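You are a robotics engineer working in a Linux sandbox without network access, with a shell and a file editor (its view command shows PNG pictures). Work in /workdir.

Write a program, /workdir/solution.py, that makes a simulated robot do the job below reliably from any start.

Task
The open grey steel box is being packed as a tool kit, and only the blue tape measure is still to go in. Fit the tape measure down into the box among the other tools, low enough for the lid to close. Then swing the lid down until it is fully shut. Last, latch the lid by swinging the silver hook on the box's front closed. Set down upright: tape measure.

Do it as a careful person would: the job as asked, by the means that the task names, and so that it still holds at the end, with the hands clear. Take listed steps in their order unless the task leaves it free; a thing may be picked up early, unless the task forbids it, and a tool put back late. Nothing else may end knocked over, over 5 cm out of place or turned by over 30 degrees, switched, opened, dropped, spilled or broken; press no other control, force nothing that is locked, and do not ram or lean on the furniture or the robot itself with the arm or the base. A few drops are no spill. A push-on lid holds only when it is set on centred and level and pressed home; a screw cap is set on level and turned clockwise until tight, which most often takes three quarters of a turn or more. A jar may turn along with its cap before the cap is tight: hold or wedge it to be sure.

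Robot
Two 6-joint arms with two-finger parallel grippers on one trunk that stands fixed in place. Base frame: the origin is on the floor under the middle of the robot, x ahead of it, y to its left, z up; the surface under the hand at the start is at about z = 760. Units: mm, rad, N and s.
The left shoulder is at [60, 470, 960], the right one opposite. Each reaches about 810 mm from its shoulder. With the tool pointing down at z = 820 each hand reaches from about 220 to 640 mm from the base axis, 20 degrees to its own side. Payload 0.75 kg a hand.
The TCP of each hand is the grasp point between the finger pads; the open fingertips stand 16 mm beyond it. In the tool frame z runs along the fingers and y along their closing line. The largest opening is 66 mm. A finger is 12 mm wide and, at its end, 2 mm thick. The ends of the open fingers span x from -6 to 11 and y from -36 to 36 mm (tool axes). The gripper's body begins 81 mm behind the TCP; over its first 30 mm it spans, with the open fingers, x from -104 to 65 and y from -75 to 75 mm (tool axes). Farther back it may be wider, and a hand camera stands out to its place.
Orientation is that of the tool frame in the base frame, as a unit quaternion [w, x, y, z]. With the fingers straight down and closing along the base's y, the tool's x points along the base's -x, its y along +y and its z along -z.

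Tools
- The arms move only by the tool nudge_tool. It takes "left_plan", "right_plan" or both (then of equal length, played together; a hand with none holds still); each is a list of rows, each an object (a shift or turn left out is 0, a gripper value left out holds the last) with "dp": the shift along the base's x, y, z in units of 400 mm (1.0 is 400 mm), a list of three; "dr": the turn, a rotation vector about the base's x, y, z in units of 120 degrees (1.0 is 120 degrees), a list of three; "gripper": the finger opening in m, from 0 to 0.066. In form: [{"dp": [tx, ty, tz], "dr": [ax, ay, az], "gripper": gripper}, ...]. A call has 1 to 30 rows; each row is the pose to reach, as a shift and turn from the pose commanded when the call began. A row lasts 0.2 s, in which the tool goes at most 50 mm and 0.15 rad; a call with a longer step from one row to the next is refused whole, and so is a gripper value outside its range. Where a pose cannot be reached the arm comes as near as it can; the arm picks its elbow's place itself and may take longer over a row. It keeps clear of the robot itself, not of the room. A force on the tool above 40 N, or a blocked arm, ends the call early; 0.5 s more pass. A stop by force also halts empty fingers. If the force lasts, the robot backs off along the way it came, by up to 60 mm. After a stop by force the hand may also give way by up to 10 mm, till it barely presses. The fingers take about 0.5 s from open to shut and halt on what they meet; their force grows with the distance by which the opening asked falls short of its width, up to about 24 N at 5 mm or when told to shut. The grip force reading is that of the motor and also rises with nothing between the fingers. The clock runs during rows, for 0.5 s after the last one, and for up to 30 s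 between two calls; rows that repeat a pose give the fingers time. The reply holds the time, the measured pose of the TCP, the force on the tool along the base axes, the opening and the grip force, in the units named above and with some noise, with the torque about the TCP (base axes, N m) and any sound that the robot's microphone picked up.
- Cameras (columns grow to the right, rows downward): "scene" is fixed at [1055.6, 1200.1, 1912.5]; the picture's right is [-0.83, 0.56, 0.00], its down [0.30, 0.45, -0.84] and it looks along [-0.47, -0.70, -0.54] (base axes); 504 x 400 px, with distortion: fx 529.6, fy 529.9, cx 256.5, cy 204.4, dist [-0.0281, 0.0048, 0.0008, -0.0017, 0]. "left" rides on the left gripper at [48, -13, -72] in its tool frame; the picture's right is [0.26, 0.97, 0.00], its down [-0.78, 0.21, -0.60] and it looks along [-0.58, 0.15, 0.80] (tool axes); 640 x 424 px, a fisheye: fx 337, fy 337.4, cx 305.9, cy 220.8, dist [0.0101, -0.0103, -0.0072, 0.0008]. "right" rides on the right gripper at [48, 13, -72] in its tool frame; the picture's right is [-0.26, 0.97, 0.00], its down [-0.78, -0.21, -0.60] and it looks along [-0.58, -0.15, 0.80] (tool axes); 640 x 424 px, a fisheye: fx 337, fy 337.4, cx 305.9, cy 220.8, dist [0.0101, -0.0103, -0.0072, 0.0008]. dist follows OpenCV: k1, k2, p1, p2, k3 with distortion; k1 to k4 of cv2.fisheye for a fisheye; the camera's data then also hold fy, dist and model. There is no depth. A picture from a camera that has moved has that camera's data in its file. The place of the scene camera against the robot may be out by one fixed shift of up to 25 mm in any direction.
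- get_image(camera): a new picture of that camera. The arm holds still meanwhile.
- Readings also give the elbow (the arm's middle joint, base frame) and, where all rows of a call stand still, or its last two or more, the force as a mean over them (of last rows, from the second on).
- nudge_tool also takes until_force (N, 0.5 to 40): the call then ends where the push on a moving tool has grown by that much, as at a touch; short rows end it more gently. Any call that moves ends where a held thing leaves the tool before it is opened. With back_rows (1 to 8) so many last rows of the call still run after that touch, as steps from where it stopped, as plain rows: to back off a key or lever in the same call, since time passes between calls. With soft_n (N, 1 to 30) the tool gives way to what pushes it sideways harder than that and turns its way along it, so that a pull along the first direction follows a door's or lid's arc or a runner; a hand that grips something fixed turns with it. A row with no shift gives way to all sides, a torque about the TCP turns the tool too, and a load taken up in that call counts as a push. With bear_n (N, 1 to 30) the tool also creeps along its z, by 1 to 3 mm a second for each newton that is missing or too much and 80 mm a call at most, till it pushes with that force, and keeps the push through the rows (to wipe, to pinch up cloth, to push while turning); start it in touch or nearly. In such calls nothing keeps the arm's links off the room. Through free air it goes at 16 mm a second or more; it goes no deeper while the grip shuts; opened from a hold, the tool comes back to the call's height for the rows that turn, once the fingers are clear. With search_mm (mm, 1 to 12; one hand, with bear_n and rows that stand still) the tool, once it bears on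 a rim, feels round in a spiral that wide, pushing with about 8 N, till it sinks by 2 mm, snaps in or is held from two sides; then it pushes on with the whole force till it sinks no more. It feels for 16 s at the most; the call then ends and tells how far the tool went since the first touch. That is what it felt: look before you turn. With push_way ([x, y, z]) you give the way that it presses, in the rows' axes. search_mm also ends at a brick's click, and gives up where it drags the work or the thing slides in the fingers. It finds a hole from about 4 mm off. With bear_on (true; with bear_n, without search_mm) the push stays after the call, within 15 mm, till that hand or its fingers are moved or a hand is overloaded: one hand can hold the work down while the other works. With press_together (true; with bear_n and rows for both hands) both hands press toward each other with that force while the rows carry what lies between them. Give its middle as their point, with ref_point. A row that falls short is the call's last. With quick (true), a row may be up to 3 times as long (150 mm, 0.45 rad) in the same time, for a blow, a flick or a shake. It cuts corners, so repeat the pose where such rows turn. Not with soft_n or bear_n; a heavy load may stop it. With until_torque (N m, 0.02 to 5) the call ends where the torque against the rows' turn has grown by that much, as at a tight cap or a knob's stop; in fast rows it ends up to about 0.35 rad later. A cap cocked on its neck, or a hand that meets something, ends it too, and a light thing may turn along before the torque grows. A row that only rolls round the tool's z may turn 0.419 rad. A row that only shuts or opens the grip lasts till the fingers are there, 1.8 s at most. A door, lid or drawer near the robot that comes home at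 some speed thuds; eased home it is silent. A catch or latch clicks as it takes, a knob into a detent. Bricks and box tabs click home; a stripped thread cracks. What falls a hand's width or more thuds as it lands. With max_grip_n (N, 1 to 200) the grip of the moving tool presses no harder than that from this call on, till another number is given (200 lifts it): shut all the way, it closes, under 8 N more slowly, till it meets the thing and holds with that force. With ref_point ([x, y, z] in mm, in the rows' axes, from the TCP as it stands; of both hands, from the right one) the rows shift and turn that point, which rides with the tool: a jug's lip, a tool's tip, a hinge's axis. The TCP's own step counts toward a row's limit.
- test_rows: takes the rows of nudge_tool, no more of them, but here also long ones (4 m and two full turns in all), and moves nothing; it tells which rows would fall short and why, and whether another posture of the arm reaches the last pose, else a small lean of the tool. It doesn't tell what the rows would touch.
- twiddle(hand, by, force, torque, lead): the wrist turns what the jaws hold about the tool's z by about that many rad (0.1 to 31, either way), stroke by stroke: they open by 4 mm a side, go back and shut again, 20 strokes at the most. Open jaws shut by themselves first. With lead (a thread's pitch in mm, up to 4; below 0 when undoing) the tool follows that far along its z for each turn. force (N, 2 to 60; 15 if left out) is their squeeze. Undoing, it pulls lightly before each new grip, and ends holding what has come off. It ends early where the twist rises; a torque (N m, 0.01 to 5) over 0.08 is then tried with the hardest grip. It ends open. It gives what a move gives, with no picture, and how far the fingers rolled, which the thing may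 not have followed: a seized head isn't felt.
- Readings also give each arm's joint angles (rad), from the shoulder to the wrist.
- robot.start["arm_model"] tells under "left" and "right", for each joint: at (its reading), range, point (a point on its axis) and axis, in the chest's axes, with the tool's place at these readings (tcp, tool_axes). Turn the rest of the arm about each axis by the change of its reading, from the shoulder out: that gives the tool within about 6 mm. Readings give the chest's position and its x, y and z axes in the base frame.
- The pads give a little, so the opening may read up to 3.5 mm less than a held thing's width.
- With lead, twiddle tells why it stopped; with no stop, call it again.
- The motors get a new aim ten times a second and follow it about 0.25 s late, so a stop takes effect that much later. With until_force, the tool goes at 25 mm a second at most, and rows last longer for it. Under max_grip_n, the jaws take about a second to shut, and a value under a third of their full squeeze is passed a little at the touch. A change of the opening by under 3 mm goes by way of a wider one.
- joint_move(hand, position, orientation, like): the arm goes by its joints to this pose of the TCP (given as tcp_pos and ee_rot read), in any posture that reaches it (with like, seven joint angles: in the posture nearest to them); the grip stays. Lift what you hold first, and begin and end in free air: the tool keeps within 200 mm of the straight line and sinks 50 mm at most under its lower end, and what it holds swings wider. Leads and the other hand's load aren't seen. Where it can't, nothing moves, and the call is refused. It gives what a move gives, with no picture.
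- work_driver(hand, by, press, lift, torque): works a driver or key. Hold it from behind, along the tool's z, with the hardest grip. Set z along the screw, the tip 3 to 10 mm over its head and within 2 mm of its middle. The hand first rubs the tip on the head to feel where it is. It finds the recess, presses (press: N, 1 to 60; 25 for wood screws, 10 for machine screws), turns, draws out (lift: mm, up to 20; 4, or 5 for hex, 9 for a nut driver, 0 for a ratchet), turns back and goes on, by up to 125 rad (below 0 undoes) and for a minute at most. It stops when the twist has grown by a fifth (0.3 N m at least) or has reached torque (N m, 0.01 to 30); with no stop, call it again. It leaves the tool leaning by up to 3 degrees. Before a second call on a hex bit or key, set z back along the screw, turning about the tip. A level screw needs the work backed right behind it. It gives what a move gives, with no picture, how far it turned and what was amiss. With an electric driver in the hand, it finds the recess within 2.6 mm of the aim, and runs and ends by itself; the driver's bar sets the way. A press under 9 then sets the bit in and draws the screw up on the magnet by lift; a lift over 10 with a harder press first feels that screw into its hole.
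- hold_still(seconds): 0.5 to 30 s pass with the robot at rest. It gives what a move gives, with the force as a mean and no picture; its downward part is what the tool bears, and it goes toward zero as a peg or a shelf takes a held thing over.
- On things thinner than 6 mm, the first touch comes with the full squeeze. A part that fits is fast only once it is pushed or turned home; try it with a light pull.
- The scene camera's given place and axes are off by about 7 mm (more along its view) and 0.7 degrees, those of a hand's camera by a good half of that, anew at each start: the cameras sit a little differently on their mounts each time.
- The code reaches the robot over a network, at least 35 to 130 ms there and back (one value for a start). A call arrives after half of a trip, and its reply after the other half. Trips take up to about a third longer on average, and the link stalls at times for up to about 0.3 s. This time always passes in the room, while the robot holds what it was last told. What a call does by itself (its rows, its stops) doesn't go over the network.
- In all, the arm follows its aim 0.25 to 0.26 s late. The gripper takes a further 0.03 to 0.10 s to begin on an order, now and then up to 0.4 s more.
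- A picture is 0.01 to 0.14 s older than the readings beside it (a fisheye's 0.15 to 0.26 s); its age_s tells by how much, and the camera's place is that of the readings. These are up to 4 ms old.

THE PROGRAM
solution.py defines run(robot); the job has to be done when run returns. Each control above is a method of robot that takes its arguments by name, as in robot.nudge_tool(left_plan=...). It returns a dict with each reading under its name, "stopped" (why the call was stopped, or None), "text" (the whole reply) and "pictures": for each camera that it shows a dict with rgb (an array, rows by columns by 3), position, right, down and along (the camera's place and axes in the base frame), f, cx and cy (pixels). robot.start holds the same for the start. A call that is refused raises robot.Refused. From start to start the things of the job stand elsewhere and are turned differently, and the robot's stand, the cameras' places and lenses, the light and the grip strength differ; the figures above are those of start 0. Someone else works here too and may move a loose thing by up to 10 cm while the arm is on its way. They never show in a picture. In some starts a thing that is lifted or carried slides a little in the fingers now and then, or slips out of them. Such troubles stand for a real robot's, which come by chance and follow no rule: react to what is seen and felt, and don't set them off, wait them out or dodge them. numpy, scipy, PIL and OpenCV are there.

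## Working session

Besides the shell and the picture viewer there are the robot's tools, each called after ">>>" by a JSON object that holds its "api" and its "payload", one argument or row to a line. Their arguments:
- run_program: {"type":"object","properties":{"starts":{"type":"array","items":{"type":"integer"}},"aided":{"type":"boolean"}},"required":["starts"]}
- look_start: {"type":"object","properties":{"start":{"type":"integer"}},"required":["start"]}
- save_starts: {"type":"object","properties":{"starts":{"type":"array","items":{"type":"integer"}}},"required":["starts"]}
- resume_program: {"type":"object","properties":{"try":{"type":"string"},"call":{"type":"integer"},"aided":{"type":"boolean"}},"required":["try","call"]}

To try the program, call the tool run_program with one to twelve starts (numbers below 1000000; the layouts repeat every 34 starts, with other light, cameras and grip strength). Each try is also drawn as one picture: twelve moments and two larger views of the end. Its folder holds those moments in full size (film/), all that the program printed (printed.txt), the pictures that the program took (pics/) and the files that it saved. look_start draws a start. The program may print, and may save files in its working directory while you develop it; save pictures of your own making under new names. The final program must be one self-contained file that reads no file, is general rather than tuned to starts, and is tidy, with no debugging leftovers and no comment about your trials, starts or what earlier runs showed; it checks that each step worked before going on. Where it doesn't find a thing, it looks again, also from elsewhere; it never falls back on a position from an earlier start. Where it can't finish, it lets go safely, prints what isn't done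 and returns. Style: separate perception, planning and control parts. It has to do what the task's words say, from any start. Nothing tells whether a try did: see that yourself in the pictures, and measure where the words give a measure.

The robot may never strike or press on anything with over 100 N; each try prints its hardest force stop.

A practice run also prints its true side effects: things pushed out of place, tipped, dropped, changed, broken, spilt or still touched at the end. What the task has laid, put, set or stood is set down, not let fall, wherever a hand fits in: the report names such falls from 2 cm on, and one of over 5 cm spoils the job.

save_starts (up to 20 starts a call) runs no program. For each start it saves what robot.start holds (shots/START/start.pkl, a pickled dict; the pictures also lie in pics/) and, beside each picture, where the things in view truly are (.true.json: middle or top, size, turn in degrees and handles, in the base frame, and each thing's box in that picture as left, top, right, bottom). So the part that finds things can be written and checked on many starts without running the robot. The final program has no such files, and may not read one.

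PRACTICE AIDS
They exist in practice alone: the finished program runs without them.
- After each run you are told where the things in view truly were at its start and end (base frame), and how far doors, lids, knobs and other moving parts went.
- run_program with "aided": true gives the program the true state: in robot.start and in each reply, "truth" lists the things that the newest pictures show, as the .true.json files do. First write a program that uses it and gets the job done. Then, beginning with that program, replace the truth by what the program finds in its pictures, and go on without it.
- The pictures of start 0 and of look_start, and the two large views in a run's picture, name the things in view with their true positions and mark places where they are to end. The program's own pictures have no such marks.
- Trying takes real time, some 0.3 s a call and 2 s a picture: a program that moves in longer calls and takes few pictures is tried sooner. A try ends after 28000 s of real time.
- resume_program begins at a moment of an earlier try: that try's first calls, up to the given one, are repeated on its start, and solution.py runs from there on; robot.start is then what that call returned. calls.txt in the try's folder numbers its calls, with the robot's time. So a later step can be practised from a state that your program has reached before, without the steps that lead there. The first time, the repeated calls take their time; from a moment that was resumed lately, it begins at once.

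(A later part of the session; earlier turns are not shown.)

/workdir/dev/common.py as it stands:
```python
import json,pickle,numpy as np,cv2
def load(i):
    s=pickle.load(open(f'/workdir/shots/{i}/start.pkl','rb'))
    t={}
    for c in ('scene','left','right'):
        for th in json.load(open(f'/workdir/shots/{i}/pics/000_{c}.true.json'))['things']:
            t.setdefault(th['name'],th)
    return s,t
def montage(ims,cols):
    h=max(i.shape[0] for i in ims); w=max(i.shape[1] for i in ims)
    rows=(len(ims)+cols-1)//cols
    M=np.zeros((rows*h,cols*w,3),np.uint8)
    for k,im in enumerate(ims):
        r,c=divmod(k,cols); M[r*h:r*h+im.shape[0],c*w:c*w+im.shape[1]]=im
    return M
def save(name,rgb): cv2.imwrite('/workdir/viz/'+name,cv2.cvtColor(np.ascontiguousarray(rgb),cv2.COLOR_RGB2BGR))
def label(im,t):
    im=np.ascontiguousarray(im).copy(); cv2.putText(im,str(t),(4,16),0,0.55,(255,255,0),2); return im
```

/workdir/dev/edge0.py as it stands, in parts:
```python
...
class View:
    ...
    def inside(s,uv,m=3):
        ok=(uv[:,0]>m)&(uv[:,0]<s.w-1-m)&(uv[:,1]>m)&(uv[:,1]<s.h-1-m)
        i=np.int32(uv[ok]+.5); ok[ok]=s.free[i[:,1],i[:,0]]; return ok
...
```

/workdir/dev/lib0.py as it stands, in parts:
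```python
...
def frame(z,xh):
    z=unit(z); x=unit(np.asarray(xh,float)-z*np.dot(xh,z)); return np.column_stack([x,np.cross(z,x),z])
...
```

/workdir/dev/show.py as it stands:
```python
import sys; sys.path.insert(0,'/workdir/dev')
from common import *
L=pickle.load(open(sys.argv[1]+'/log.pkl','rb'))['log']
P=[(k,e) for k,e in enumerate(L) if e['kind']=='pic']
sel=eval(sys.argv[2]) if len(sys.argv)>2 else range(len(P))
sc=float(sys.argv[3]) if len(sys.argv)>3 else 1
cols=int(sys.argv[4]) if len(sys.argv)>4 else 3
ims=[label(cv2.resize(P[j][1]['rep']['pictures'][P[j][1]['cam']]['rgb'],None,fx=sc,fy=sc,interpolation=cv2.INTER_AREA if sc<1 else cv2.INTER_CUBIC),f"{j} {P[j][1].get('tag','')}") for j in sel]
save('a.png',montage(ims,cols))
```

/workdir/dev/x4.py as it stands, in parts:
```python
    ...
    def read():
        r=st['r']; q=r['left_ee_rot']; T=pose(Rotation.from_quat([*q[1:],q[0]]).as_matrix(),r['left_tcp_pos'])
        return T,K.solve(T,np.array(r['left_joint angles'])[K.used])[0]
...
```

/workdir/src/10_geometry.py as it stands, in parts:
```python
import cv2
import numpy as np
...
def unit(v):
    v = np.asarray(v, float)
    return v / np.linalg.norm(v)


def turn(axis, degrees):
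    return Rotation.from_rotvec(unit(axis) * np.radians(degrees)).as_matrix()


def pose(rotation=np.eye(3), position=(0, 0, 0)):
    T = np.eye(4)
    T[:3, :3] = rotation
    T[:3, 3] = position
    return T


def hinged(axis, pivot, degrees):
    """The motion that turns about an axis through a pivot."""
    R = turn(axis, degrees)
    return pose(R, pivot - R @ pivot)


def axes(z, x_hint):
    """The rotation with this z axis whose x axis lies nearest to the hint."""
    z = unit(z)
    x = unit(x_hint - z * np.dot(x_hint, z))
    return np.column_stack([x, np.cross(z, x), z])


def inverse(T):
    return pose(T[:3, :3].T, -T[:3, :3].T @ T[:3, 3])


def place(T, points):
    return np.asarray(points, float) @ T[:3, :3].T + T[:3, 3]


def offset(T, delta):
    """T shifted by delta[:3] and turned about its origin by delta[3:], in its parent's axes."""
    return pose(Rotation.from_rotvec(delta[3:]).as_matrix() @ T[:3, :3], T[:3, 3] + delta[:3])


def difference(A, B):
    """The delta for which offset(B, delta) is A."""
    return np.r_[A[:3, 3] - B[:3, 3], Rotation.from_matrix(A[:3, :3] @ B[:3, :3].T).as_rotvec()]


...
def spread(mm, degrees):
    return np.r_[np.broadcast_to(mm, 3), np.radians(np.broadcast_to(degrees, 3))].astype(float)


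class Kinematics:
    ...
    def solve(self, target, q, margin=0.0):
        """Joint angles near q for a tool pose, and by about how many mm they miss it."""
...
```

```bash
cd /workdir; cat dev/geo0.py dev/ba.py; cat shots/0/pics/000_scene.true.json; python3 -c "
import pickle
s=pickle.load(open('shots/0/start.pkl','rb'))
print(s.keys()); print(s['arm_model']['left']); print({k:v for k,v in s['pictures']['scene'].items() if k!='rgb'})"
```

```text
import sys; sys.path.insert(0,'/workdir/dev')
from common import *
from lib0 import *
from scipy.optimize import least_squares
def campose(p):
    R=np.column_stack([p['right'],p['down'],p['along']]); U,_,V=np.linalg.svd(R); return np.array(p['position'],float),U@V
def proj(p,X,pose=None):
    c,R=pose or campose(p); Y=(np.asarray(X,float)-c)@R; d=p['dist']
    if p['model']=='fisheye':
        r=np.hypot(Y[...,0],Y[...,1])+1e-9; t=np.arctan2(r,Y[...,2]); t2=t*t
        s=t*(1+t2*(d[0]+t2*(d[1]+t2*(d[2]+t2*d[3]))))/r
        return np.stack([p['f']*s*Y[...,0]+p['cx'],p['fy']*s*Y[...,1]+p['cy']],-1)
    x=Y[...,0]/Y[...,2]; y=Y[...,1]/Y[...,2]; r2=x*x+y*y; k=1+r2*(d[0]+r2*(d[1]+r2*d[4]))
    return np.stack([p['f']*(x*k+2*d[2]*x*y+d[3]*(r2+2*x*x))+p['cx'],p['fy']*(y*k+d[2]*(r2+2*y*y)+2*d[3]*x*y)+p['cy']],-1)
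def pics(run):
    L=pickle.load(open(f'/workdir/runs/{run}/log.pkl','rb'))['log']
    return [e['rep']['pictures'][e['cam']] for e in L if e['kind']=='pic']
def crop(p,x0,y0,x1,y1,s,gamma=0.7,grid=10):
    im=p['rgb'] if isinstance(p,dict) else p
    im=(255*(im/255.)**gamma).astype(np.uint8)
    M=np.array([[s,0,-x0*s],[0,s,-y0*s]],float)
    o=cv2.warpAffine(im,M,(int((x1-x0)*s),int((y1-y0)*s)),flags=cv2.INTER_CUBIC)
    if grid:
      for x in range((x0//grid+1)*grid,x1,grid):
        cv2.line(o,(int((x-x0)*s),0),(int((x-x0)*s),6),(255,0,0),1)
        if x%(2*grid)==0: cv2.putText(o,str(x),(int((x-x0)*s)-10,18),0,0.35,(255,0,0),1)
      for y in range((y0//grid+1)*grid,y1,grid):
        cv2.line(o,(0,int((y-y0)*s)),(6,int((y-y0)*s)),(255,0,0),1)
        if y%(2*grid)==0: cv2.putText(o,str(y),(8,int((y-y0)*s)+4),0,0.35,(255,0,0),1)
    return o
from edge0 import *
def bundle(items,build,d,free,ranges=(5,4,3,2,2,1.5,1.5),prior=None,verbose=True):
    """items: list of [view,T,T0,sig,arg]; build(d,arg,counts)"""
    d=dict(d); nf=len(free)
    for R in ranges:
        H=np.zeros((nf,nf)); g=np.zeros(nf); back=[]; cache={}; tot=0; cnt=0
        for it in items:
            v,T,T0,sig,arg=it
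            if arg not in cache:
                M=build(d,arg,None); cache[arg]=(M,[(build({**d,k:d[k]+.05},arg,M.counts).X-M.X)/.05 for k in free])
            M,dX=cache[arg]; i,uv,n=M.seen(v,T)
            if len(i)<10: back.append(None); continue
            off,w=v.search(uv,n,R,M.pol); J6=np.einsum('na,nak->nk',n,jac(v,T,M.X[i]))
            Jd=np.stack([-(J6[:,:3]*x[i]).sum(1) for x in dX],1)
            W=w/(1+(off/(.5*R))**2)*.2; tot+=(w*np.exp(-.5*(off/.9)**2)).sum(); cnt+=len(i)
            A=J6.T@(J6*W[:,None])+np.diag(1/sig**2); B=J6.T@(Jd*W[:,None]); a=J6.T@(W*off)-diff(T,T0)/sig**2
            Ai=np.linalg.inv(A); H+=Jd.T@(Jd*W[:,None])-B.T@Ai@B; g+=Jd.T@(W*off)-B.T@Ai@a; back.append((Ai,a,B))
        dd=np.linalg.solve(H+np.eye(nf)*.05,g)
        for k,x in zip(free,dd): d[k]+=x
        for it,b in zip(items,back):
            if b: it[1]=nudge(it[1],b[0]@(b[1]-b[2]@dd))
    if verbose: print(round(tot/cnt,3),{k:(round(float(d[k]),1),round(float(s),1)) for k,s in zip(free,np.sqrt(np.diag(np.linalg.inv(H+np.eye(nf)*.05))))})
    return d
def boxT(t):
    b=t['safe box']; lid=t['battery box lid']; hk=t.get('battery box hook')
    return T_(Rz(b['yaw']+90),(b['top'][0],b['top'][1],760))
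{"time_s": 0.0, "things": [{"name": "tape measure", "centre": [352.0, 261.0, 793.0], "size": [72.0, 32.0, 67.0], "yaw": 120.0, "tilt": 1, "foot_top_z": [760.0, 827.0], "box": [275, 292, 300, 318]}, {"name": "safe box", "top": [420.0, 0.0, 764.0], "size": [374.0, 184.0], "yaw": -90.0}, {"name": "battery box lid", "centre": [568.0, 1.0, 980.0], "handles": [[593.0, 95.0, 1085.0]], "moves": "turns", "axis": [0.0, 1.0, 0.0], "pivot": [522.0, 0.0, 884.0], "now": 105.0, "shut_open": [0.0, 105.0], "box": [139, 181, 226, 294]}, {"name": "battery box hook", "centre": [311.0, -26.0, 857.0], "handles": [[303.0, -34.0, 856.0]], "moves": "turns", "axis": [1.0, 0.0, 0.0], "pivot": [315.0, 0.0, 855.0], "now": 70.0, "shut_open": [0.0, 70.0]}, {"name": "sanding block", "centre": [400.0, 410.0, 775.0], "size": [110.0, 62.0, 30.0], "yaw": -90.0, "tilt": 0, "foot_top_z": [760.0, 790.0], "box": [285, 326, 327, 366]}]}dict_keys(['stopped', 'text', 'time_s', 'left_tcp_pos', 'left_ee_rot', 'left_contact_force', 'left_torque', 'left_grip_width', 'left_grip_force', 'left_joint angles', 'left_elbow', 'right_tcp_pos', 'right_ee_rot', 'right_contact_force', 'right_torque', 'right_grip_width', 'right_grip_force', 'right_joint angles', 'right_elbow', 'chest position', 'chest axes', 'pictures', 'arm_model'])
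{'at': [0.00227, -0.33807, 0.0, 1.58458, -0.00209, 1.89927, 0.00105], 'range': [[-3.05433, 3.05433], [-1.81514, 1.22173], [0.0, 0.0], [0.03491, 3.10669], [-3.05433, 3.05433], [-1.8326, 2.19911], [-3.05433, 3.05433]], 'point': [[60.0, 470.0, -48.1], [60.0, 470.0, 0.0], [60.0, 470.0, 0.0], [16.7, 470.1, 302.8], [206.2, 469.7, 366.5], [301.0, 469.5, 398.4], [300.6, 469.7, 293.6]], 'axis': [[0.0, 0.0, -1.0], [0.0022, 1.0, 0.0], [0.0, 0.0, 0.0], [0.0022, 1.0, 0.0], [-0.9479, 0.0021, -0.3187], [0.0016, 1.0, 0.0019], [0.0042, -0.0019, 1.0]], 'slides': [False, False, False, False, False, False, False], 'tcp': [300.3, 469.9, 198.6], 'tool_axes': [[-1.0, -0.0003, 0.0034], [-0.0003, 1.0, 0.0019], [-0.0034, 0.0019, -1.0]]}
{'position': array([1055.6, 1200.1, 1912.5]), 'right': array([-0.8307,  0.5567,  0.    ]), 'down': array([ 0.3022,  0.4509, -0.8398]), 'along': array([-0.4676, -0.6977, -0.5428]), 'f': 529.6, 'cx': 256.5, 'cy': 204.4, 'fy': 529.9, 'dist': array([-0.0281,  0.0048,  0.0008, -0.0017,  0.    ]), 'model': 'radial', 'age_s': 0.072}
```

View /workdir/start0/pics/000_scene.png

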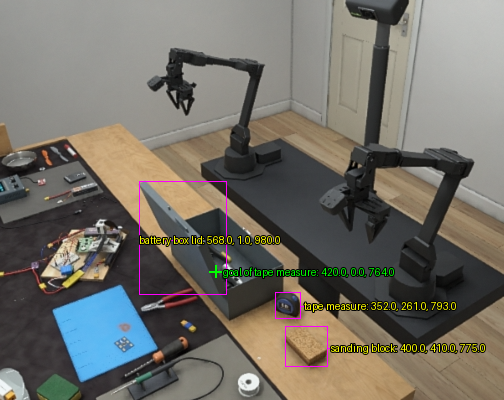

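View /workdir/start0/pics/000_left.png

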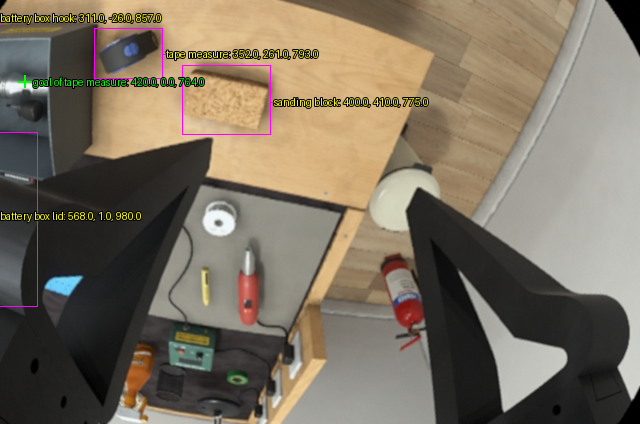

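```bash
cd /workdir; python3 - <<'E'
import pickle
for r in ('004_start0','005_start0','006_start0'):
    L=pickle.load(open(f'runs/{r}/log.pkl','rb'))['log']
    P=[e for e in L if e['kind']=='pic']
    print(r,[(j,e['cam'][0],e.get('tag',''),[int(x) for x in e['rep']['pictures'][e['cam']]['position']]) for j,e in enumerate(P)])
E
cat dev/lib0.py | head -70
```

```text
004_start0 [(0, 'l', '', [227, 288, 1234]), (1, 'l', '', [336, 113, 1168]), (2, 'l', '', [354, 94, 1073]), (3, 's', '', [1055, 1200, 1912]), (4, 'r', '', [150, -241, 1172]), (5, 'l', '', [191, 351, 1176]), (6, 'r', '', [218, -21, 1008]), (7, 's', '', [1055, 1200, 1912]), (8, 'r', '', [238, -16, 968])]
005_start0 [(0, 'l', '', [279, 186, 1221]), (1, 'l', '', [321, 96, 1139]), (2, 'l', '', [389, 81, 1135]), (3, 'l', '', [407, 304, 1078]), (4, 'l', '', [364, 381, 1122]), (5, 'l', '', [366, 149, 1089]), (6, 'l', '', [289, 145, 1108]), (7, 'r', '', [286, -161, 1087]), (8, 'r', '', [287, -160, 1088]), (9, 'r', '', [287, -159, 1088]), (10, 'l', '', [251, 83, 1111]), (11, 'r', '', [287, -159, 1088]), (12, 'l', '', [251, 83, 1112]), (13, 'r', '', [287, -159, 1088])]
006_start0 [(0, 'l', '', [599, 332, 1076]), (1, 'l', '', [598, 258, 1076]), (2, 's', '', [1055, 1200, 1912]), (3, 's', '', [1055, 1200, 1912]), (4, 'l', '', [587, 257, 1062]), (5, 's', '', [1055, 1200, 1912]), (6, 'l', '', [516, 258, 1075]), (7, 's', '', [1055, 1200, 1912]), (8, 'l', '', [440, 256, 1058]), (9, 's', '', [1055, 1200, 1912]), (10, 'l', '', [377, 256, 1022]), (11, 's', '', [1055, 1200, 1912]), (12, 'l', '', [330, 257, 975]), (13, 's', '', [1055, 1200, 1912]), (14, 'l', '', [318, 261, 955]), (15, 's', '', [1055, 1200, 1912]), (16, 's', '', [1055, 1200, 1912]), (17, 's', '', [1055, 1200, 1912]), (18, 's', '', [1055, 1200, 1912]), (19, 'l',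 '', [312, 260, 943])]
import numpy as np, cv2, pickle, time
from scipy.spatial.transform import Rotation as Rot

def q2R(q): return Rot.from_quat([q[1],q[2],q[3],q[0]]).as_matrix()
def R2q(R):
    q=Rot.from_matrix(R).as_quat(); return [float(q[3]),float(q[0]),float(q[1]),float(q[2])]
def rv(v): return Rot.from_rotvec(v).as_matrix()
def unit(v):
    v=np.asarray(v,float); return v/np.linalg.norm(v)
def frame(z,xh):
    z=unit(z); x=unit(np.asarray(xh,float)-z*np.dot(xh,z)); return np.column_stack([x,np.cross(z,x),z])
def Rz(d): return rv([0,0,np.radians(d)])
def Ry(d): return rv([0,np.radians(d),0])
def Rx(d): return rv([np.radians(d),0,0])
DOWN=np.diag([-1.,1.,-1.])
class Rig:
    def __init__(s,robot):
        s.r=robot; s.last=robot.start; s.log=[]
        s.cmd={h:[np.array(s.last[h+'_tcp_pos'],float),q2R(s.last[h+'_ee_rot'])] for h in('left','right')}
    def pose(s,h): return np.array(s.last[h+'_tcp_pos'],float),q2R(s.last[h+'_ee_rot'])
    def rows(s,h,poses,grip=None,**kw):
        p0,R0=s.cmd[h]; rows=[]
        for p,R in poses:
            row={'dp':[float(x) for x in (p-p0)/400],'dr':[float(x) for x in Rot.from_matrix(R@R0.T).as_rotvec()/np.radians(120)]}
            if grip is not None: row['gripper']=grip/1000
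            rows.append(row)
        s.last=s.r.nudge_tool(**{h+'_plan':rows},**kw)
        s.cmd[h]=[np.array(poses[-1][0],float),poses[-1][1]]
        s.log.append(dict(kind='move',hand=h,cmd=s.cmd[h],rep={k:v for k,v in s.last.items() if k!='pictures'}))
        if s.last['stopped']:
            print('STOP',s.last['text']); s.cmd[h]=list(s.pose(h))
        return s.last
    def go(s,h,p,R,step=40,ang=0.13,grip=None,hold=0,**kw):
        p=np.array(p,float); p0,R0=s.cmd[h]; w=Rot.from_matrix(R@R0.T).as_rotvec()
        n=int(max(1,np.ceil(np.linalg.norm(p-p0)/step),np.ceil(np.linalg.norm(w)/ang)))
        poses=[(p0+(p-p0)*k/n,rv(w*k/n)@R0) for k in range(1,n+1)]+[(p,R)]*hold
        for i in range(0,len(poses),30):
            r=s.rows(h,poses[i:i+30],grip,**kw)
            if r['stopped']: break
        pm,Rm=s.pose(h)
        print(h,'go',p.round(),'err',(pm-p).round(1),np.degrees(Rot.from_matrix(Rm@R.T).as_rotvec()).round(1),'F',r[h+'_contact_force'],'w',r[h+'_grip_width'],'t',r['time_s'],list(r.get('pictures',{})))
        return r
    def pic(s,c,tag=''):
        r=s.r.get_image(camera=c); s.log.append(dict(kind='pic',cam=c,tag=tag,rep=r)); return r
    def dump(s): pickle.dump(dict(start=s.r.start,log=s.log),open('log.pkl','wb'))
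```

```bash
cd /workdir; python3 dev/show.py runs/005_start0 "[1,2,3,5]" 1 2
```

```text
(no output)
```

View /workdir/viz/a.png

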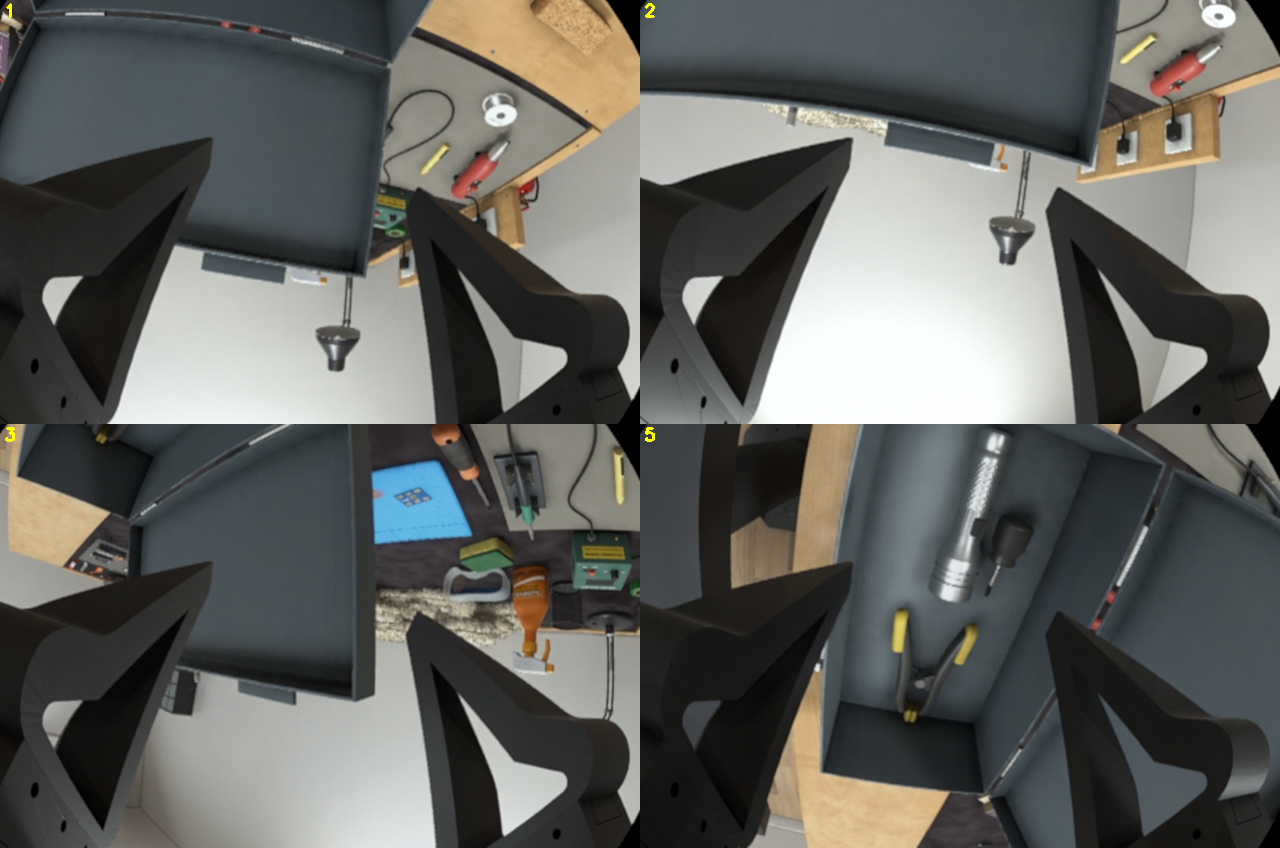

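```bash
cd /workdir; python3 - <<'E'
import sys; sys.path.insert(0,'dev')
exec(open('src/10_geometry.py').read())
from common import *
np.set_printoptions(suppress=True,precision=2,linewidth=150)
for h in('left','right'):
  M=[]
  for i in range(34):
    s,t=load(i); p=s['pictures'][h]; w,x,y,z=s[h+'_ee_rot']
    T=pose(Rotation.from_quat([x,y,z,w]).as_matrix(),s[h+'_tcp_pos'])
    C=pose(axes(p['along'],p['right']),p['position']); M.append(inverse(T)@C)
  D=np.array([difference(m,M[0]) for m in M]); D[:,3:]*=57.3
  print(h,M[0][:3].round(3).tolist(),D.mean(0),D.std(0))
print(np.array([load(i)[0]['pictures']['scene']['position'] for i in range(34)]).std(0))
for i in range(34):
    s,t=load(i); b=t['safe box']; B=pose(turn(Z,b['yaw']+90),(*b['top'][:2],760)); tp=t.get('tape measure')
    if tp: print(i,b['top'][:2],round(b['yaw']+90),'tape',tp['centre'][:2],place(inverse(B),tp['centre'])[:2].round(),round((tp['yaw']-b['yaw']-90+90)%180-90),end=' | ' if i%2==0 else '\n')
E
cat > src/20_vision.py <<'E'


# ----------------------------------------------------------------------------
# Perception, tools: pictures, and wire models fitted to their edges
# ----------------------------------------------------------------------------

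class View:
    """A picture, the pose of its camera, and its edges."""

    DIRECTIONS = 12

    def __init__(self, picture, camera=None):
        self.rgb = picture["rgb"]
        self.height, self.width = self.rgb.shape[:2]
        self.camera = self.given_camera(picture) if camera is None else camera
        self.fisheye = picture["model"] == "fisheye"
        self.focal = np.array([picture["f"], picture["fy"]])
        self.centre = np.array([picture["cx"], picture["cy"]])
        self.distortion = np.array(picture["dist"], float)
        self.usable = np.ones((self.height, self.width), bool)
        self.log = cv2.GaussianBlur(np.log(self.rgb.astype(np.float32) + 25), (0, 0), 0.8)
        self.gx = cv2.Sobel(self.log, cv2.CV_32F, 1, 0, scale=1 / 8)
        self.gy = cv2.Sobel(self.log, cv2.CV_32F, 0, 1, scale=1 / 8)
        self._maps = {}

    @staticmethod
    def given_camera(picture):
        return pose(axes(picture["along"], picture["right"]), picture["position"])

    def project(self, points):
        """Pixels of base-frame points."""
        p = place(inverse(self.camera), points)
        d = self.distortion
        if self.fisheye:
            r = np.hypot(p[..., 0], p[..., 1]) + 1e-9
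            t = np.arctan2(r, p[..., 2])
            xy = p[..., :2] * (t * np.polyval([*d[::-1], 1], t * t) / r)[..., None]
        else:
            x, y = p[..., 0] / p[..., 2], p[..., 1] / p[..., 2]
            r2 = np.minimum(x * x + y * y, 2)
            k = np.polyval([d[4], d[1], d[0], 1], r2) + 2 * (d[2] * y + d[3] * x)
            xy = np.stack([x * k + d[3] * r2, y * k + d[2] * r2], -1)
        return xy * self.focal + self.centre

    def on_level(self, pixel, height):
        """The point at this height that a pixel shows."""
        undistort = cv2.fisheye.undistortPoints if self.fisheye else cv2.undistortPoints
        plain = (np.reshape(pixel, (1, 1, 2)) - self.centre) / self.focal
        ray = self.camera[:3, :3] @ np.r_[undistort(plain, np.eye(3), self.distortion).ravel(), 1]
        eye = self.camera[:3, 3]
        return eye + ray * (height - eye[2]) / min(ray[2], -1e-3)

    def sample(self, image, pixels):
        """Values of an image at pixels; zero outside it."""
        padded = np.pad(image, [(1, 1), (1, 1)] + [(0, 0)] * (image.ndim - 2))
        column = np.clip(pixels[..., 0] + 1.5, 0, self.width + 1).astype(int)
        row = np.clip(pixels[..., 1] + 1.5, 0, self.height + 1).astype(int)
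        return padded[row, column]

    def outline(self, points):
        """The mask of a convex body with these corners."""
        pixels = self.project(np.linspace(points[:, None], points[None], 5)).reshape(-1, 2)
        hull = cv2.convexHull(np.int32(np.clip(pixels, -5000, 5000)))
        return cv2.fillConvexPoly(np.zeros(self.usable.shape, np.uint8), hull, 1) > 0

    @staticmethod
    def _across(gx, gy, nx, ny):
        """How much more the picture changes along a normal than square to it."""
        along = np.sqrt(((gx * nx + gy * ny) ** 2).mean(-1))
        square = np.sqrt(((gy * nx - gx * ny) ** 2).mean(-1))
        return np.maximum(along - square, 0)

    def edge_maps(self, blur):
        """For each direction of the normal: how much edge there is within `blur` pixels."""
        if blur not in self._maps:
            disc = cv2.getStructuringElement(cv2.MORPH_ELLIPSE, (2 * blur + 1,) * 2)
            maps = []
            for angle in np.arange(self.DIRECTIONS) * np.pi / self.DIRECTIONS:
                c, s = np.float32(np.cos(angle)), np.float32(np.sin(angle))
                dx, dy = round(3 * float(s)), round(3 * float(c))
                line = cv2.line(np.zeros((7, 7), np.float32), (3 + dx, 3 - dy), (3 - dx, 3 + dy), 1)
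                edge = self._across(self.gx, self.gy, c, s) ** 2
                edge = cv2.filter2D(edge / (edge + 0.02 ** 2), -1, line / line.sum())
                edge = cv2.GaussianBlur(cv2.dilate(edge, disc), (0, 0), 0.6 * blur)
                maps.append(np.pad((edge - 0.7 * cv2.blur(edge, (41, 41))) * self.usable, 1))
            self._maps[blur] = np.array(maps, np.float32)
        return self._maps[blur]

    def nearest_edges(self, pixels, normals, polarity, reach):
        """How far along each normal the best edge within reach lies, and how clear it is."""
        steps = np.arange(-reach - 1, reach + 1.01, 0.5)
        gx = gy = 0
        for aside in (-1.5, 0, 1.5):
            start = pixels + aside * normals[:, ::-1] * (-1, 1)
            line = np.float32(start[:, None] + steps[:, None] * normals[:, None])
            gx = gx + cv2.remap(self.gx, line, None, cv2.INTER_LINEAR) / 3
            gy = gy + cv2.remap(self.gy, line, None, cv2.INTER_LINEAR) / 3
        nx, ny = normals[:, 0, None, None], normals[:, 1, None, None]
        edge = self._across(gx, gy, nx, ny) * ((gx * nx + gy * ny).sum(-1) * polarity[:, None] >= 0)
        inner = edge[:, 1:-1]
        clear = (inner >= edge[:, :-2]) * (inner > edge[:, 2:]) * inner ** 2 / (inner ** 2 + 0.012 ** 2)
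        best = (clear * np.exp(-0.5 * (steps[1:-1] / (0.6 * reach)) ** 2)).argmax(1)
        rows = np.arange(len(pixels))
        a, b, c = (edge[rows, best + k] for k in range(3))
        fine = 0.25 * np.clip((a - c) / np.minimum(a - 2 * b + c, -1e-9), -1, 1)
        return steps[best + 1] + fine, clear[rows, best]


class Block(NamedTuple):
    """A cuboid: its frame and its least and greatest corner in that frame."""
    frame: np.ndarray
    low: tuple
    high: tuple

    def distance(self, points):
        p = place(inverse(self.frame), points)
        outside = np.maximum(self.low - p, p - self.high)
        return np.linalg.norm(np.maximum(outside, 0), axis=-1) + np.minimum(outside.max(-1), 0)

    def hides(self, points, eye):
        start = place(inverse(self.frame), points)
        way = place(inverse(self.frame), eye) - start
        way[np.abs(way) < 1e-9] = 1e-9
        a, b = (np.add(self.low, 0.15) - start) / way, (np.add(self.high, -0.15) - start) / way
        enter, leave = np.minimum(a, b).max(1), np.maximum(a, b).min(1)
        return (leave > enter) & (leave > 1e-3) & (enter < 1)


class Edge(NamedTuple):
    """A straight edge; if given, the side that is brighter and the side from which it shows."""
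    a: tuple
    b: tuple
    bright: tuple = (0, 0, 0)
    facing: tuple = (0, 0, 0)

    def moved(self, T):
        return Edge(place(T, self.a), place(T, self.b), T[:3, :3] @ self.bright, T[:3, :3] @ self.facing)


class Fit(NamedTuple):
    pose: np.ndarray
    matched: float
    share: float


class Wireframe:
    """Points along a thing's edges, and the blocks that may hide them."""

    def __init__(self, edges, blocks=(), spacing=8):
        samples = []
        for a, b, bright, facing in np.array(edges, float):
            count = max(1, int(np.linalg.norm(b - a) / spacing))
            samples += [(a + (b - a) * (k + 0.5) / count, unit(b - a), bright, facing) for k in range(count)]
        self.points, self.tangents, self.bright, self.facing = np.array(samples).transpose(1, 0, 2)
        self.blocks = blocks

    def _facing_camera(self, view, T):
        camera = inverse(T) @ view.camera
        sight = self.points - camera[:3, 3]
        seen = ((sight * self.facing).sum(1) <= 0) & (sight @ camera[:3, 2] > 0.3 * np.linalg.norm(sight, axis=1))
        for block in self.blocks:
            seen &= ~block.hides(self.points, camera[:3, 3])
        return np.flatnonzero(seen)

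    def seen(self, view, T):
        """The points that show at this pose: places, pixels, edge normals and polarities."""
        index = self._facing_camera(view, T)
        index = index[view.sample(view.usable, view.project(place(T, self.points[index])))]
        points = place(T, self.points[index])
        pixels = view.project(points)
        along, bright = (view.project(points + way[index] @ T[:3, :3].T) - pixels
                         for way in (self.tangents, self.bright))
        normals = along[:, ::-1] * (-1, 1) / np.linalg.norm(along, axis=1)[:, None]
        return points, pixels, normals, np.sign((bright * normals).sum(1))

    def rate(self, view, guess, pivot, deltas, blur, most=160):
        """How well the edges match for each shift and turn (about the pivot) of a guess."""
        index = self._facing_camera(view, guess)
        pixels = view.project(place(guess, self.points[index]))
        size = np.array([view.width, view.height])
        index = index[(np.abs(pixels - size / 2) < size / 2 + 30).all(1)]
        thin = len(index) // most + 1
        index = index[::thin]
        ends = place(guess, [self.points[index], self.points[index] + self.tangents[index]]) - pivot
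        rates = []
        for part in np.array_split(deltas, len(deltas) // 1000 + 1):
            turns = Rotation.from_rotvec(part[:, 3:]).as_matrix().transpose(0, 2, 1)
            a, b = (view.project(end @ turns + (pivot + part[:, None, :3])) for end in ends)
            angle = np.arctan2(b[..., 0] - a[..., 0], a[..., 1] - b[..., 1])
            direction = np.round(angle / np.pi * view.DIRECTIONS).astype(int) % view.DIRECTIONS
            cell = np.clip(a + 1.5, 0, size + 1).astype(int)
            rates.append(view.edge_maps(blur)[direction, cell[..., 1], cell[..., 0]].sum(1))
        return thin * np.concatenate(rates)

    def refine(self, view, guess, pivot, delta, doubt):
        """Pull a pose onto the nearest edges by robust least squares."""
        anchor = pose(position=pivot)
        for reach in (6, 4, 3, 2, 2, 1.5):
            T = offset(anchor, delta) @ inverse(anchor) @ guess
            points, pixels, normals, polarity = self.seen(view, T)
            if len(points) < 10:
                return -np.inf, Fit(guess, 0, 0)
            gaps, clear = view.nearest_edges(pixels, normals, polarity, reach)
            slope = np.stack([((view.project(points + axis) - pixels) * normals).sum(1) for axis in (X, Y, Z)], 1)
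            J = np.c_[slope, np.cross(points - pivot - delta[:3], slope)]
            step = np.zeros(6)
            for _ in range(4):
                weight = 0.1 * clear / (1 + ((gaps - J @ step) / (0.35 * reach)) ** 2)
                step = np.linalg.solve(J.T @ (J * weight[:, None]) + np.diag(doubt ** -2),
                                       J.T @ (weight * gaps) - delta / doubt ** 2)
            delta = difference(offset(offset(anchor, delta), step), anchor)
        matched = float((clear * np.exp(-0.5 * ((gaps - J @ step) / 0.9) ** 2)).sum())
        T = offset(anchor, delta) @ inverse(anchor) @ guess
        return matched - 0.5 * ((delta / doubt) ** 2).sum(), Fit(T, matched, matched / len(points))

    def fit(self, view, guess, doubt, pivot=None, trials=5000):
        """The pose that matches the picture best, about `doubt` from the guess at the pivot."""
        pivot = guess[:3, 3] if pivot is None else pivot
        random = np.random.default_rng(0)

        def merit(deltas, blur):
            return self.rate(view, guess, pivot, deltas, blur) - 0.5 * ((deltas / doubt) ** 2).sum(1)

        deltas = 1.1 * doubt * random.normal(size=(trials, 6))
        deltas = deltas[np.argsort(-merit(deltas, 4))[:30]]
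        scale = (5000 / trials) ** 0.5
        for blur, width in ((4, 0.35), (4, 0.2), (2, 0.12), (2, 0.06)):
            near = deltas[:, None] + scale * width * doubt * random.normal(size=(len(deltas), 60, 6))
            near[:, 0] = deltas
            merits = merit(near.reshape(-1, 6), blur).reshape(len(deltas), -1)
            deltas = near[np.arange(len(deltas)), merits.argmax(1)]
        results = [self.refine(view, guess, pivot, delta, doubt) for delta in deltas[np.argsort(-merits.max(1))[:6]]]
        return max(results, key=lambda result: result[0])[1]
E
cat > src/25_models.py <<'E'


# ----------------------------------------------------------------------------
# Shapes of the things
#
# The box's frame stands in the middle of its footprint, x toward the hinge and z up.
# ----------------------------------------------------------------------------

TABLE = 760
BOX_X, BOX_Y, RIM, WALL, FLOOR = 100, 195, 122, 3, 4
LID_LOW, LID_TOP, LID_OPEN = 124, 147, 105
LID_HINGE = np.array([102.0, 0, 124])
HOOK_PIVOT = np.array([-105.0, 0, 95])
HOOK_OPEN = 70
HOOK_TAB = np.array([-116.0, -13, 126.5])
TAPE_LENGTH, TAPE_WIDTH, TAPE_HEIGHT = 72, 32, 67
FULL_OPENING = 66


def lid_frame(angle):
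    return hinged(Y, LID_HINGE, angle)


def hook_frame(angle):
    return hinged(X, HOOK_PIVOT, angle)


def loop(corners):
    return [Edge(corners[k - 1], corners[k]) for k in range(len(corners))]


def rectangle(x, y, z):
    return loop([(-x, -y, z), (-x, y, z), (x, y, z), (x, -y, z)])


def uprights(x, y, low, high):
    return [Edge((a, b, low), (a, b, high)) for a in (-x, x) for b in (-y, y)]


def rim_edges(z):
    """A sheet's cut edge shows as a bright band from outside and as one edge from inside."""
    edges = []
    for outer, inner, out in zip(rectangle(BOX_X, BOX_Y, z), rectangle(BOX_X - WALL, BOX_Y - WALL, z), (-Y, -X, Y, X)):
        edges += [outer._replace(bright=-out, facing=out), inner._replace(bright=out, facing=out),
                  outer._replace(facing=-out)]
    return edges


def tray(frame, low, high, plate):
    """Four walls between two heights, and a plate between two others."""
    x, y = BOX_X, BOX_Y
    return [Block(frame, (-x, -y, low), (WALL - x, y, high)), Block(frame, (x - WALL, -y, low), (x, y, high)),
            Block(frame, (-x, -y, low), (x, WALL - y, high)), Block(frame, (-x, y - WALL, low), (x, y, high)),
            Block(frame, (-x, -y, plate[0]), (x, y, plate[1]))]


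def box_blocks(lid_angle):
    lid = lid_frame(lid_angle)
    return (tray(np.eye(4), 0, RIM, (-5, FLOOR)) + tray(lid, LID_LOW, LID_TOP, (LID_TOP - WALL, LID_TOP))
            + [Block(lid, (-117, 61, 138.7), (-BOX_X, 131, 142.5))])


def body_edges():
    label = loop([(-BOX_X, y, z) for y, z in ((55.3, 47), (166.2, 47), (166.2, 81.2), (55.3, 81.2))])
    return (rectangle(BOX_X, BOX_Y, 0) + uprights(BOX_X, BOX_Y, 0, RIM) + rim_edges(RIM) + label
            + rectangle(BOX_X - WALL, BOX_Y - WALL, FLOOR) + uprights(BOX_X - WALL, BOX_Y - WALL, FLOOR, RIM))


def lid_edges(angle):
    edges = rim_edges(LID_LOW) + rectangle(BOX_X, BOX_Y, LID_TOP) + uprights(BOX_X, BOX_Y, LID_LOW, LID_TOP)
    for z in (138.7, 142.5):
        edges += loop([(-BOX_X, 61, z), (-117, 61, z), (-117, 131, z), (-BOX_X, 131, z)])[1:]
    return [edge.moved(lid_frame(angle)) for edge in edges]


def box_model(lid_angle):
    return Wireframe(body_edges() + lid_edges(lid_angle), box_blocks(lid_angle))


def finger_model(opening):
    """The fingers' edges that a hand's camera sees, in the tool frame."""
    ends = np.array([[(7.7, 0.2, 16), (-2, 0.2, 16.3)], [(7.6, 3, 16), (18.7, 25.7, -38)],
                     [(-2, 0.2, 16.3), (-10.9, 2.6, -9.1)], [(-10.9, 2.6, -9.1), (-18.3, 4.6, -30.2)],
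                     [(1.6, 2.1, -1.4), (10.3, 6.3, -45.2)], [(1.6, 2.1, -1.4), (-10.4, 5.2, -35.1)]])
    ends = ends + Y * opening / 2
    return Wireframe([Edge(*pair) for side in (1, -1) for pair in ends * (1, side, 1)], spacing=1.5)


def finger_hulls(opening):
    """The corners of each finger, in the tool frame."""
    slices = ((16, -3, 8, 0, 3), (-38, -20, 19, 4, 26), (-48, -20, 30, 4, 29), (-81, -20, 26, 0, 29))
    corners = np.array([(x, y + opening / 2, z) for z, x0, x1, y0, y1 in slices for x in (x0, x1) for y in (y0, y1)])
    return [corners, corners * (1, -1, 1)]
E
sed -i 's/^import cv2$/from typing import NamedTuple\n\nimport cv2/' src/10_geometry.py
cat > dev/env.py <<'E'
import sys,glob,time; sys.path.insert(0,'/workdir/dev')
from common import *
for _f in sorted(glob.glob('/workdir/src/*.py')): exec(compile(open(_f).read(),_f,'exec'))
np.set_printoptions(suppress=True,precision=2,linewidth=170)
def true_box(t):
    b=t['safe box']; return pose(turn(Z,b['yaw']+90),(*b['top'][:2],760))
def true_tape(t):
    p=t['tape measure']; return pose(turn(Z,p['yaw']),(*p['centre'][:2],p['foot_top_z'][0]))
def deg(d): return np.r_[d[:3],np.degrees(d[3:])]
def read_pose(s,h):
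    w,x,y,z=s[h+'_ee_rot']; return pose(Rotation.from_quat([x,y,z,w]).as_matrix(),s[h+'_tcp_pos'])
def draw(v,M,T,im=None,s=1):
    im=v.rgb.copy() if im is None else im
    if s!=1 and im.shape[1]==v.width: im=cv2.warpAffine(im,np.array([[s,0,0],[0,s,0.]]),(int(v.width*s),int(v.height*s)),flags=cv2.INTER_CUBIC)
    P,uv,n,pol=M.seen(v,T)
    if len(P)==0: return im
    off,w=v.nearest_edges(uv,n,pol,2)
    for p,o,ww in zip(uv,off,w): cv2.circle(im,tuple(np.int32(p*s*16)),16,(0,255,0) if ww>.5 and abs(o)<1.2 else (255,0,0),-1,cv2.LINE_AA,4)
    return im
def crop(im,x0,y0,x1,y1,s,gamma=0.7):
    im=(255*(im/255.)**gamma).astype(np.uint8)
    return cv2.warpAffine(im,np.array([[s,0,-x0*s],[0,s,-y0*s]],float),(int((x1-x0)*s),int((y1-y0)*s)),flags=cv2.INTER_CUBIC)
E
cat > dev/s1.py <<'E'
from env import *
M=box_model(105)
for i in range(34):
    s,t=load(i); v=View(s['pictures']['scene']); t0=time.time()
    f=M.fit(v,pose(position=(420,0,TABLE)),spread((90,130,1),(.1,.1,9)),trials=20000)
    f2=M.fit(v,f.pose,spread((12,12,8),(.5,.5,2)),trials=2000)
    print(i,deg(difference(f2.pose,true_box(t))).round(1),round(f.share,2),round(f2.share,2),round(f2.matched),round(time.time()-t0,1))
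E
cd dev; python3 s1.py
```

```text
left [[0.256, -0.775, -0.577, 48.89], [0.967, 0.206, 0.152, -13.355], [0.001, -0.597, 0.802, -72.532]] [-0.67  0.53 -0.05 -0.07  0.02  0.03] [0.62 0.52 0.32 0.04 0.08 0.07]
right [[-0.256, -0.775, -0.578, 48.604], [0.967, -0.204, -0.154, 12.548], [0.001, -0.598, 0.801, -72.189]] [-0.3   0.28 -0.   -0.12  0.07 -0.01] [0.38 0.27 0.26 0.06 0.06 0.07]
[374.53 547.96 117.35]
0 [420.0, 0.0] 0 tape [352.0, 261.0] [-68. 261.] -60 | 1 [351.0, -73.0] -3 tape [386.0, 187.0] [ 21. 261.] 4
2 [470.0, 0.0] 0 tape [533.0, 333.0] [ 63. 333.] 39 | 3 [370.0, 0.0] 0 tape [267.0, 380.0] [-103.  380.] -81
4 [420.0, -50.0] 0 tape [503.0, 245.0] [ 83. 295.] 3 | 5 [370.0, -100.0] 0 tape [269.0, 131.0] [-101.  231.] 8
6 [322.0, -93.0] 1 tape [411.0, 210.0] [ 94. 301.] -15 | 7 [420.0, -50.0] 0 tape [298.0, 374.0] [-122.  424.] -38
8 [360.0, 25.0] 1 tape [256.0, 344.0] [-98. 321.] -38 | 9 [332.0, -52.0] 6 tape [261.0, 427.0] [-21. 484.] -80
10 [400.0, 31.0] 6 tape [346.0, 311.0] [-24. 284.] -27 | 11 [370.0, -50.0] 0 tape [255.0, 228.0] [-115.  278.] 76
12 [370.0, 0.0] 0 tape [359.0, 296.0] [-11. 296.] -60 | 13 [365.0, -66.0] 3 tape [229.0, 280.0] [-118.  353.] -58
14 [395.0, -147.0] 4 tape [330.0, 145.0] [-44. 296.] 19 | 15 [392.0, -62.0] -6 tape [353.0, 222.0] [-68. 278.] -89
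16 [370.0, 0.0] 0 tape [275.0, 349.0] [-95. 349.] 81 | 17 [370.0, 0.0] 0 tape [390.0, 275.0] [ 20. 275.] -36
18 [412.0, -9.0] 1 tape [289.0, 285.0] [-118.  296.] 9 | 19 [411.0, -32.0] 6 tape [308.0, 354.0] [-62. 395.] -65
20 [370.0, 0.0] 0 tape [367.0, 292.0] [ -3. 292.] -86 | 21 [370.0, -50.0] 0 tape [334.0, 234.0] [-36. 284.] -3
22 [370.0, -100.0] 0 tape [313.0, 151.0] [-57. 251.] 65 | 23 [387.0, 51.0] 0 tape [413.0, 345.0] [ 26. 294.] -64
24 [386.0, -142.0] -5 tape [308.0, 168.0] [-105.  302.] 10 | 25 [308.0, -130.0] 0 tape [410.0, 176.0] [102. 306.] -32
26 [385.0, -105.0] 5 tape [493.0, 205.0] [135. 299.] -88 | 27 [395.0, -68.0] -2 tape [472.0, 302.0] [ 64. 372.] 75
28 [320.0, 68.0] -5 tape [284.0, 396.0] [-64. 324.] -74 | 29 [370.0, -100.0] 0 tape [256.0, 171.0] [-114.  271.] 18
30 [345.0, -136.0] 6 tape [281.0, 257.0] [-23. 398.] 6 | 31 [370.0, -100.0] 0 tape [289.0, 160.0] [-81. 260.] 48
32 [370.0, 0.0] 0 tape [268.0, 290.0] [-102.  290.] -50 | 33 [370.0, -100.0] 0 tape [263.0, 147.0] [-107.  247.] -20
0 [-31.1   8.8  -1.5   0.3   0.6  -0.1] 0.59 0.69 365 2.1
1 [20.4  4.   8.6 -0.1  0.2  0.2] 0.48 0.61 421 1.9
2 [14.8 27.3  2.6  0.3 -0.  -0.2] 0.56 0.58 395 1.9
3 [-19.4  -4.7   0.8  -0.3   0.1   0.4] 0.72 0.74 397 1.9
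4 [ 4.6 11.4 15.7  0.2  0.3 -0.1] 0.49 0.62 463 2.0
5 [ 13.9 -24.3  10.7  -0.1  -0.   -0.2] 0.56 0.73 549 2.0
6 [ 5.1 -4.4 -1.5 -0.2  0.3  0.2] 0.66 0.68 516 2.0
7 [-15.5  -6.7   3.3  -0.3   0.6  -0.1] 0.59 0.65 435 1.9
8 [-2.5 11.1 16.8  0.2  0.3 -0.6] 0.47 0.61 458 2.0
9 [24.3 17.1 24.3  0.6  0.   0.1] 0.45 0.56 419 2.0
10 [-0.7 -7.1 13.6  0.1  0.2 -0.5] 0.54 0.67 501 2.1
11 [17.4 10.9  6.6 -0.1  0.  -0.5] 0.47 0.53 394 2.0
12 [-9.4  4.1  3.7 -0.1  0.4  0.1] 0.58 0.63 419 1.8
13 [-16.3  -3.2   6.9  -0.1   0.3  -0.4] 0.54 0.63 474 2.0
14 [-5.3 -1.9 13.3 -0.1  0.2  0.5] 0.53 0.69 515 2.1
15 [-16.6  -5.5  -0.4  -0.2   0.4   0.1] 0.53 0.55 417 2.1
16 [ -1.2 -11.6   2.8  -0.4  -0.2   0.5] 0.6 0.63 424 1.9
17 [-11.4  -8.8  -0.9  -0.4   0.1   0.5] 0.6 0.63 427 1.9
18 [ 9.5  0.2  4.7 -0.  -0.  -0.1] 0.71 0.74 402 1.9
19 [-5.   9.8  3.1 -0.  -0.2  0.6] 0.64 0.66 473 1.9
20 [ 0.3  9.8  6.5 -0.1  0.2 -0.2] 0.52 0.56 417 2.0
21 [-2.4  7.   3.3  0.1  0.4  0.9] 0.65 0.71 528 2.1
22 [ 12.5 -10.   14.3  -0.2  -0.    0.2] 0.53 0.69 517 2.0
23 [-0.3  8.8  3.3 -0.1  0.2 -0.2] 0.63 0.65 433 1.8
24 [ 5.3  0.1 -7.4 -0.4 -0.1  0.7] 0.44 0.52 395 2.0
25 [  0.6 -10.   -4.2   0.3   0.3  -0.4] 0.62 0.67 506 2.0
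26 [ 1.5 29.2  9.7  0.4  0.1 -0. ] 0.59 0.7 524 2.0
27 [ 0.9 -6.6  8.5  0.2  0.5  0.4] 0.47 0.62 415 1.8
28 [ 0.3  7.7  1.1 -0.   0.1  0.5] 0.68 0.68 510 2.0
29 [  2.7 -12.    0.8  -0.1   0.2   0.9] 0.48 0.49 365 2.0
30 [-2.2 -6.7  9.   0.2 -0.  -0.3] 0.51 0.6 454 2.0
31 [-6.7  0.6 19.6  0.4  0.2 -0.6] 0.5 0.68 510 2.1
32 [ 13.4 -20.   21.   -0.3   0.1  -0.4] 0.33 0.41 306 2.1
33 [ 4.  -2.7 10.6 -0.2  0.   0.5] 0.53 0.64 426 1.9
```

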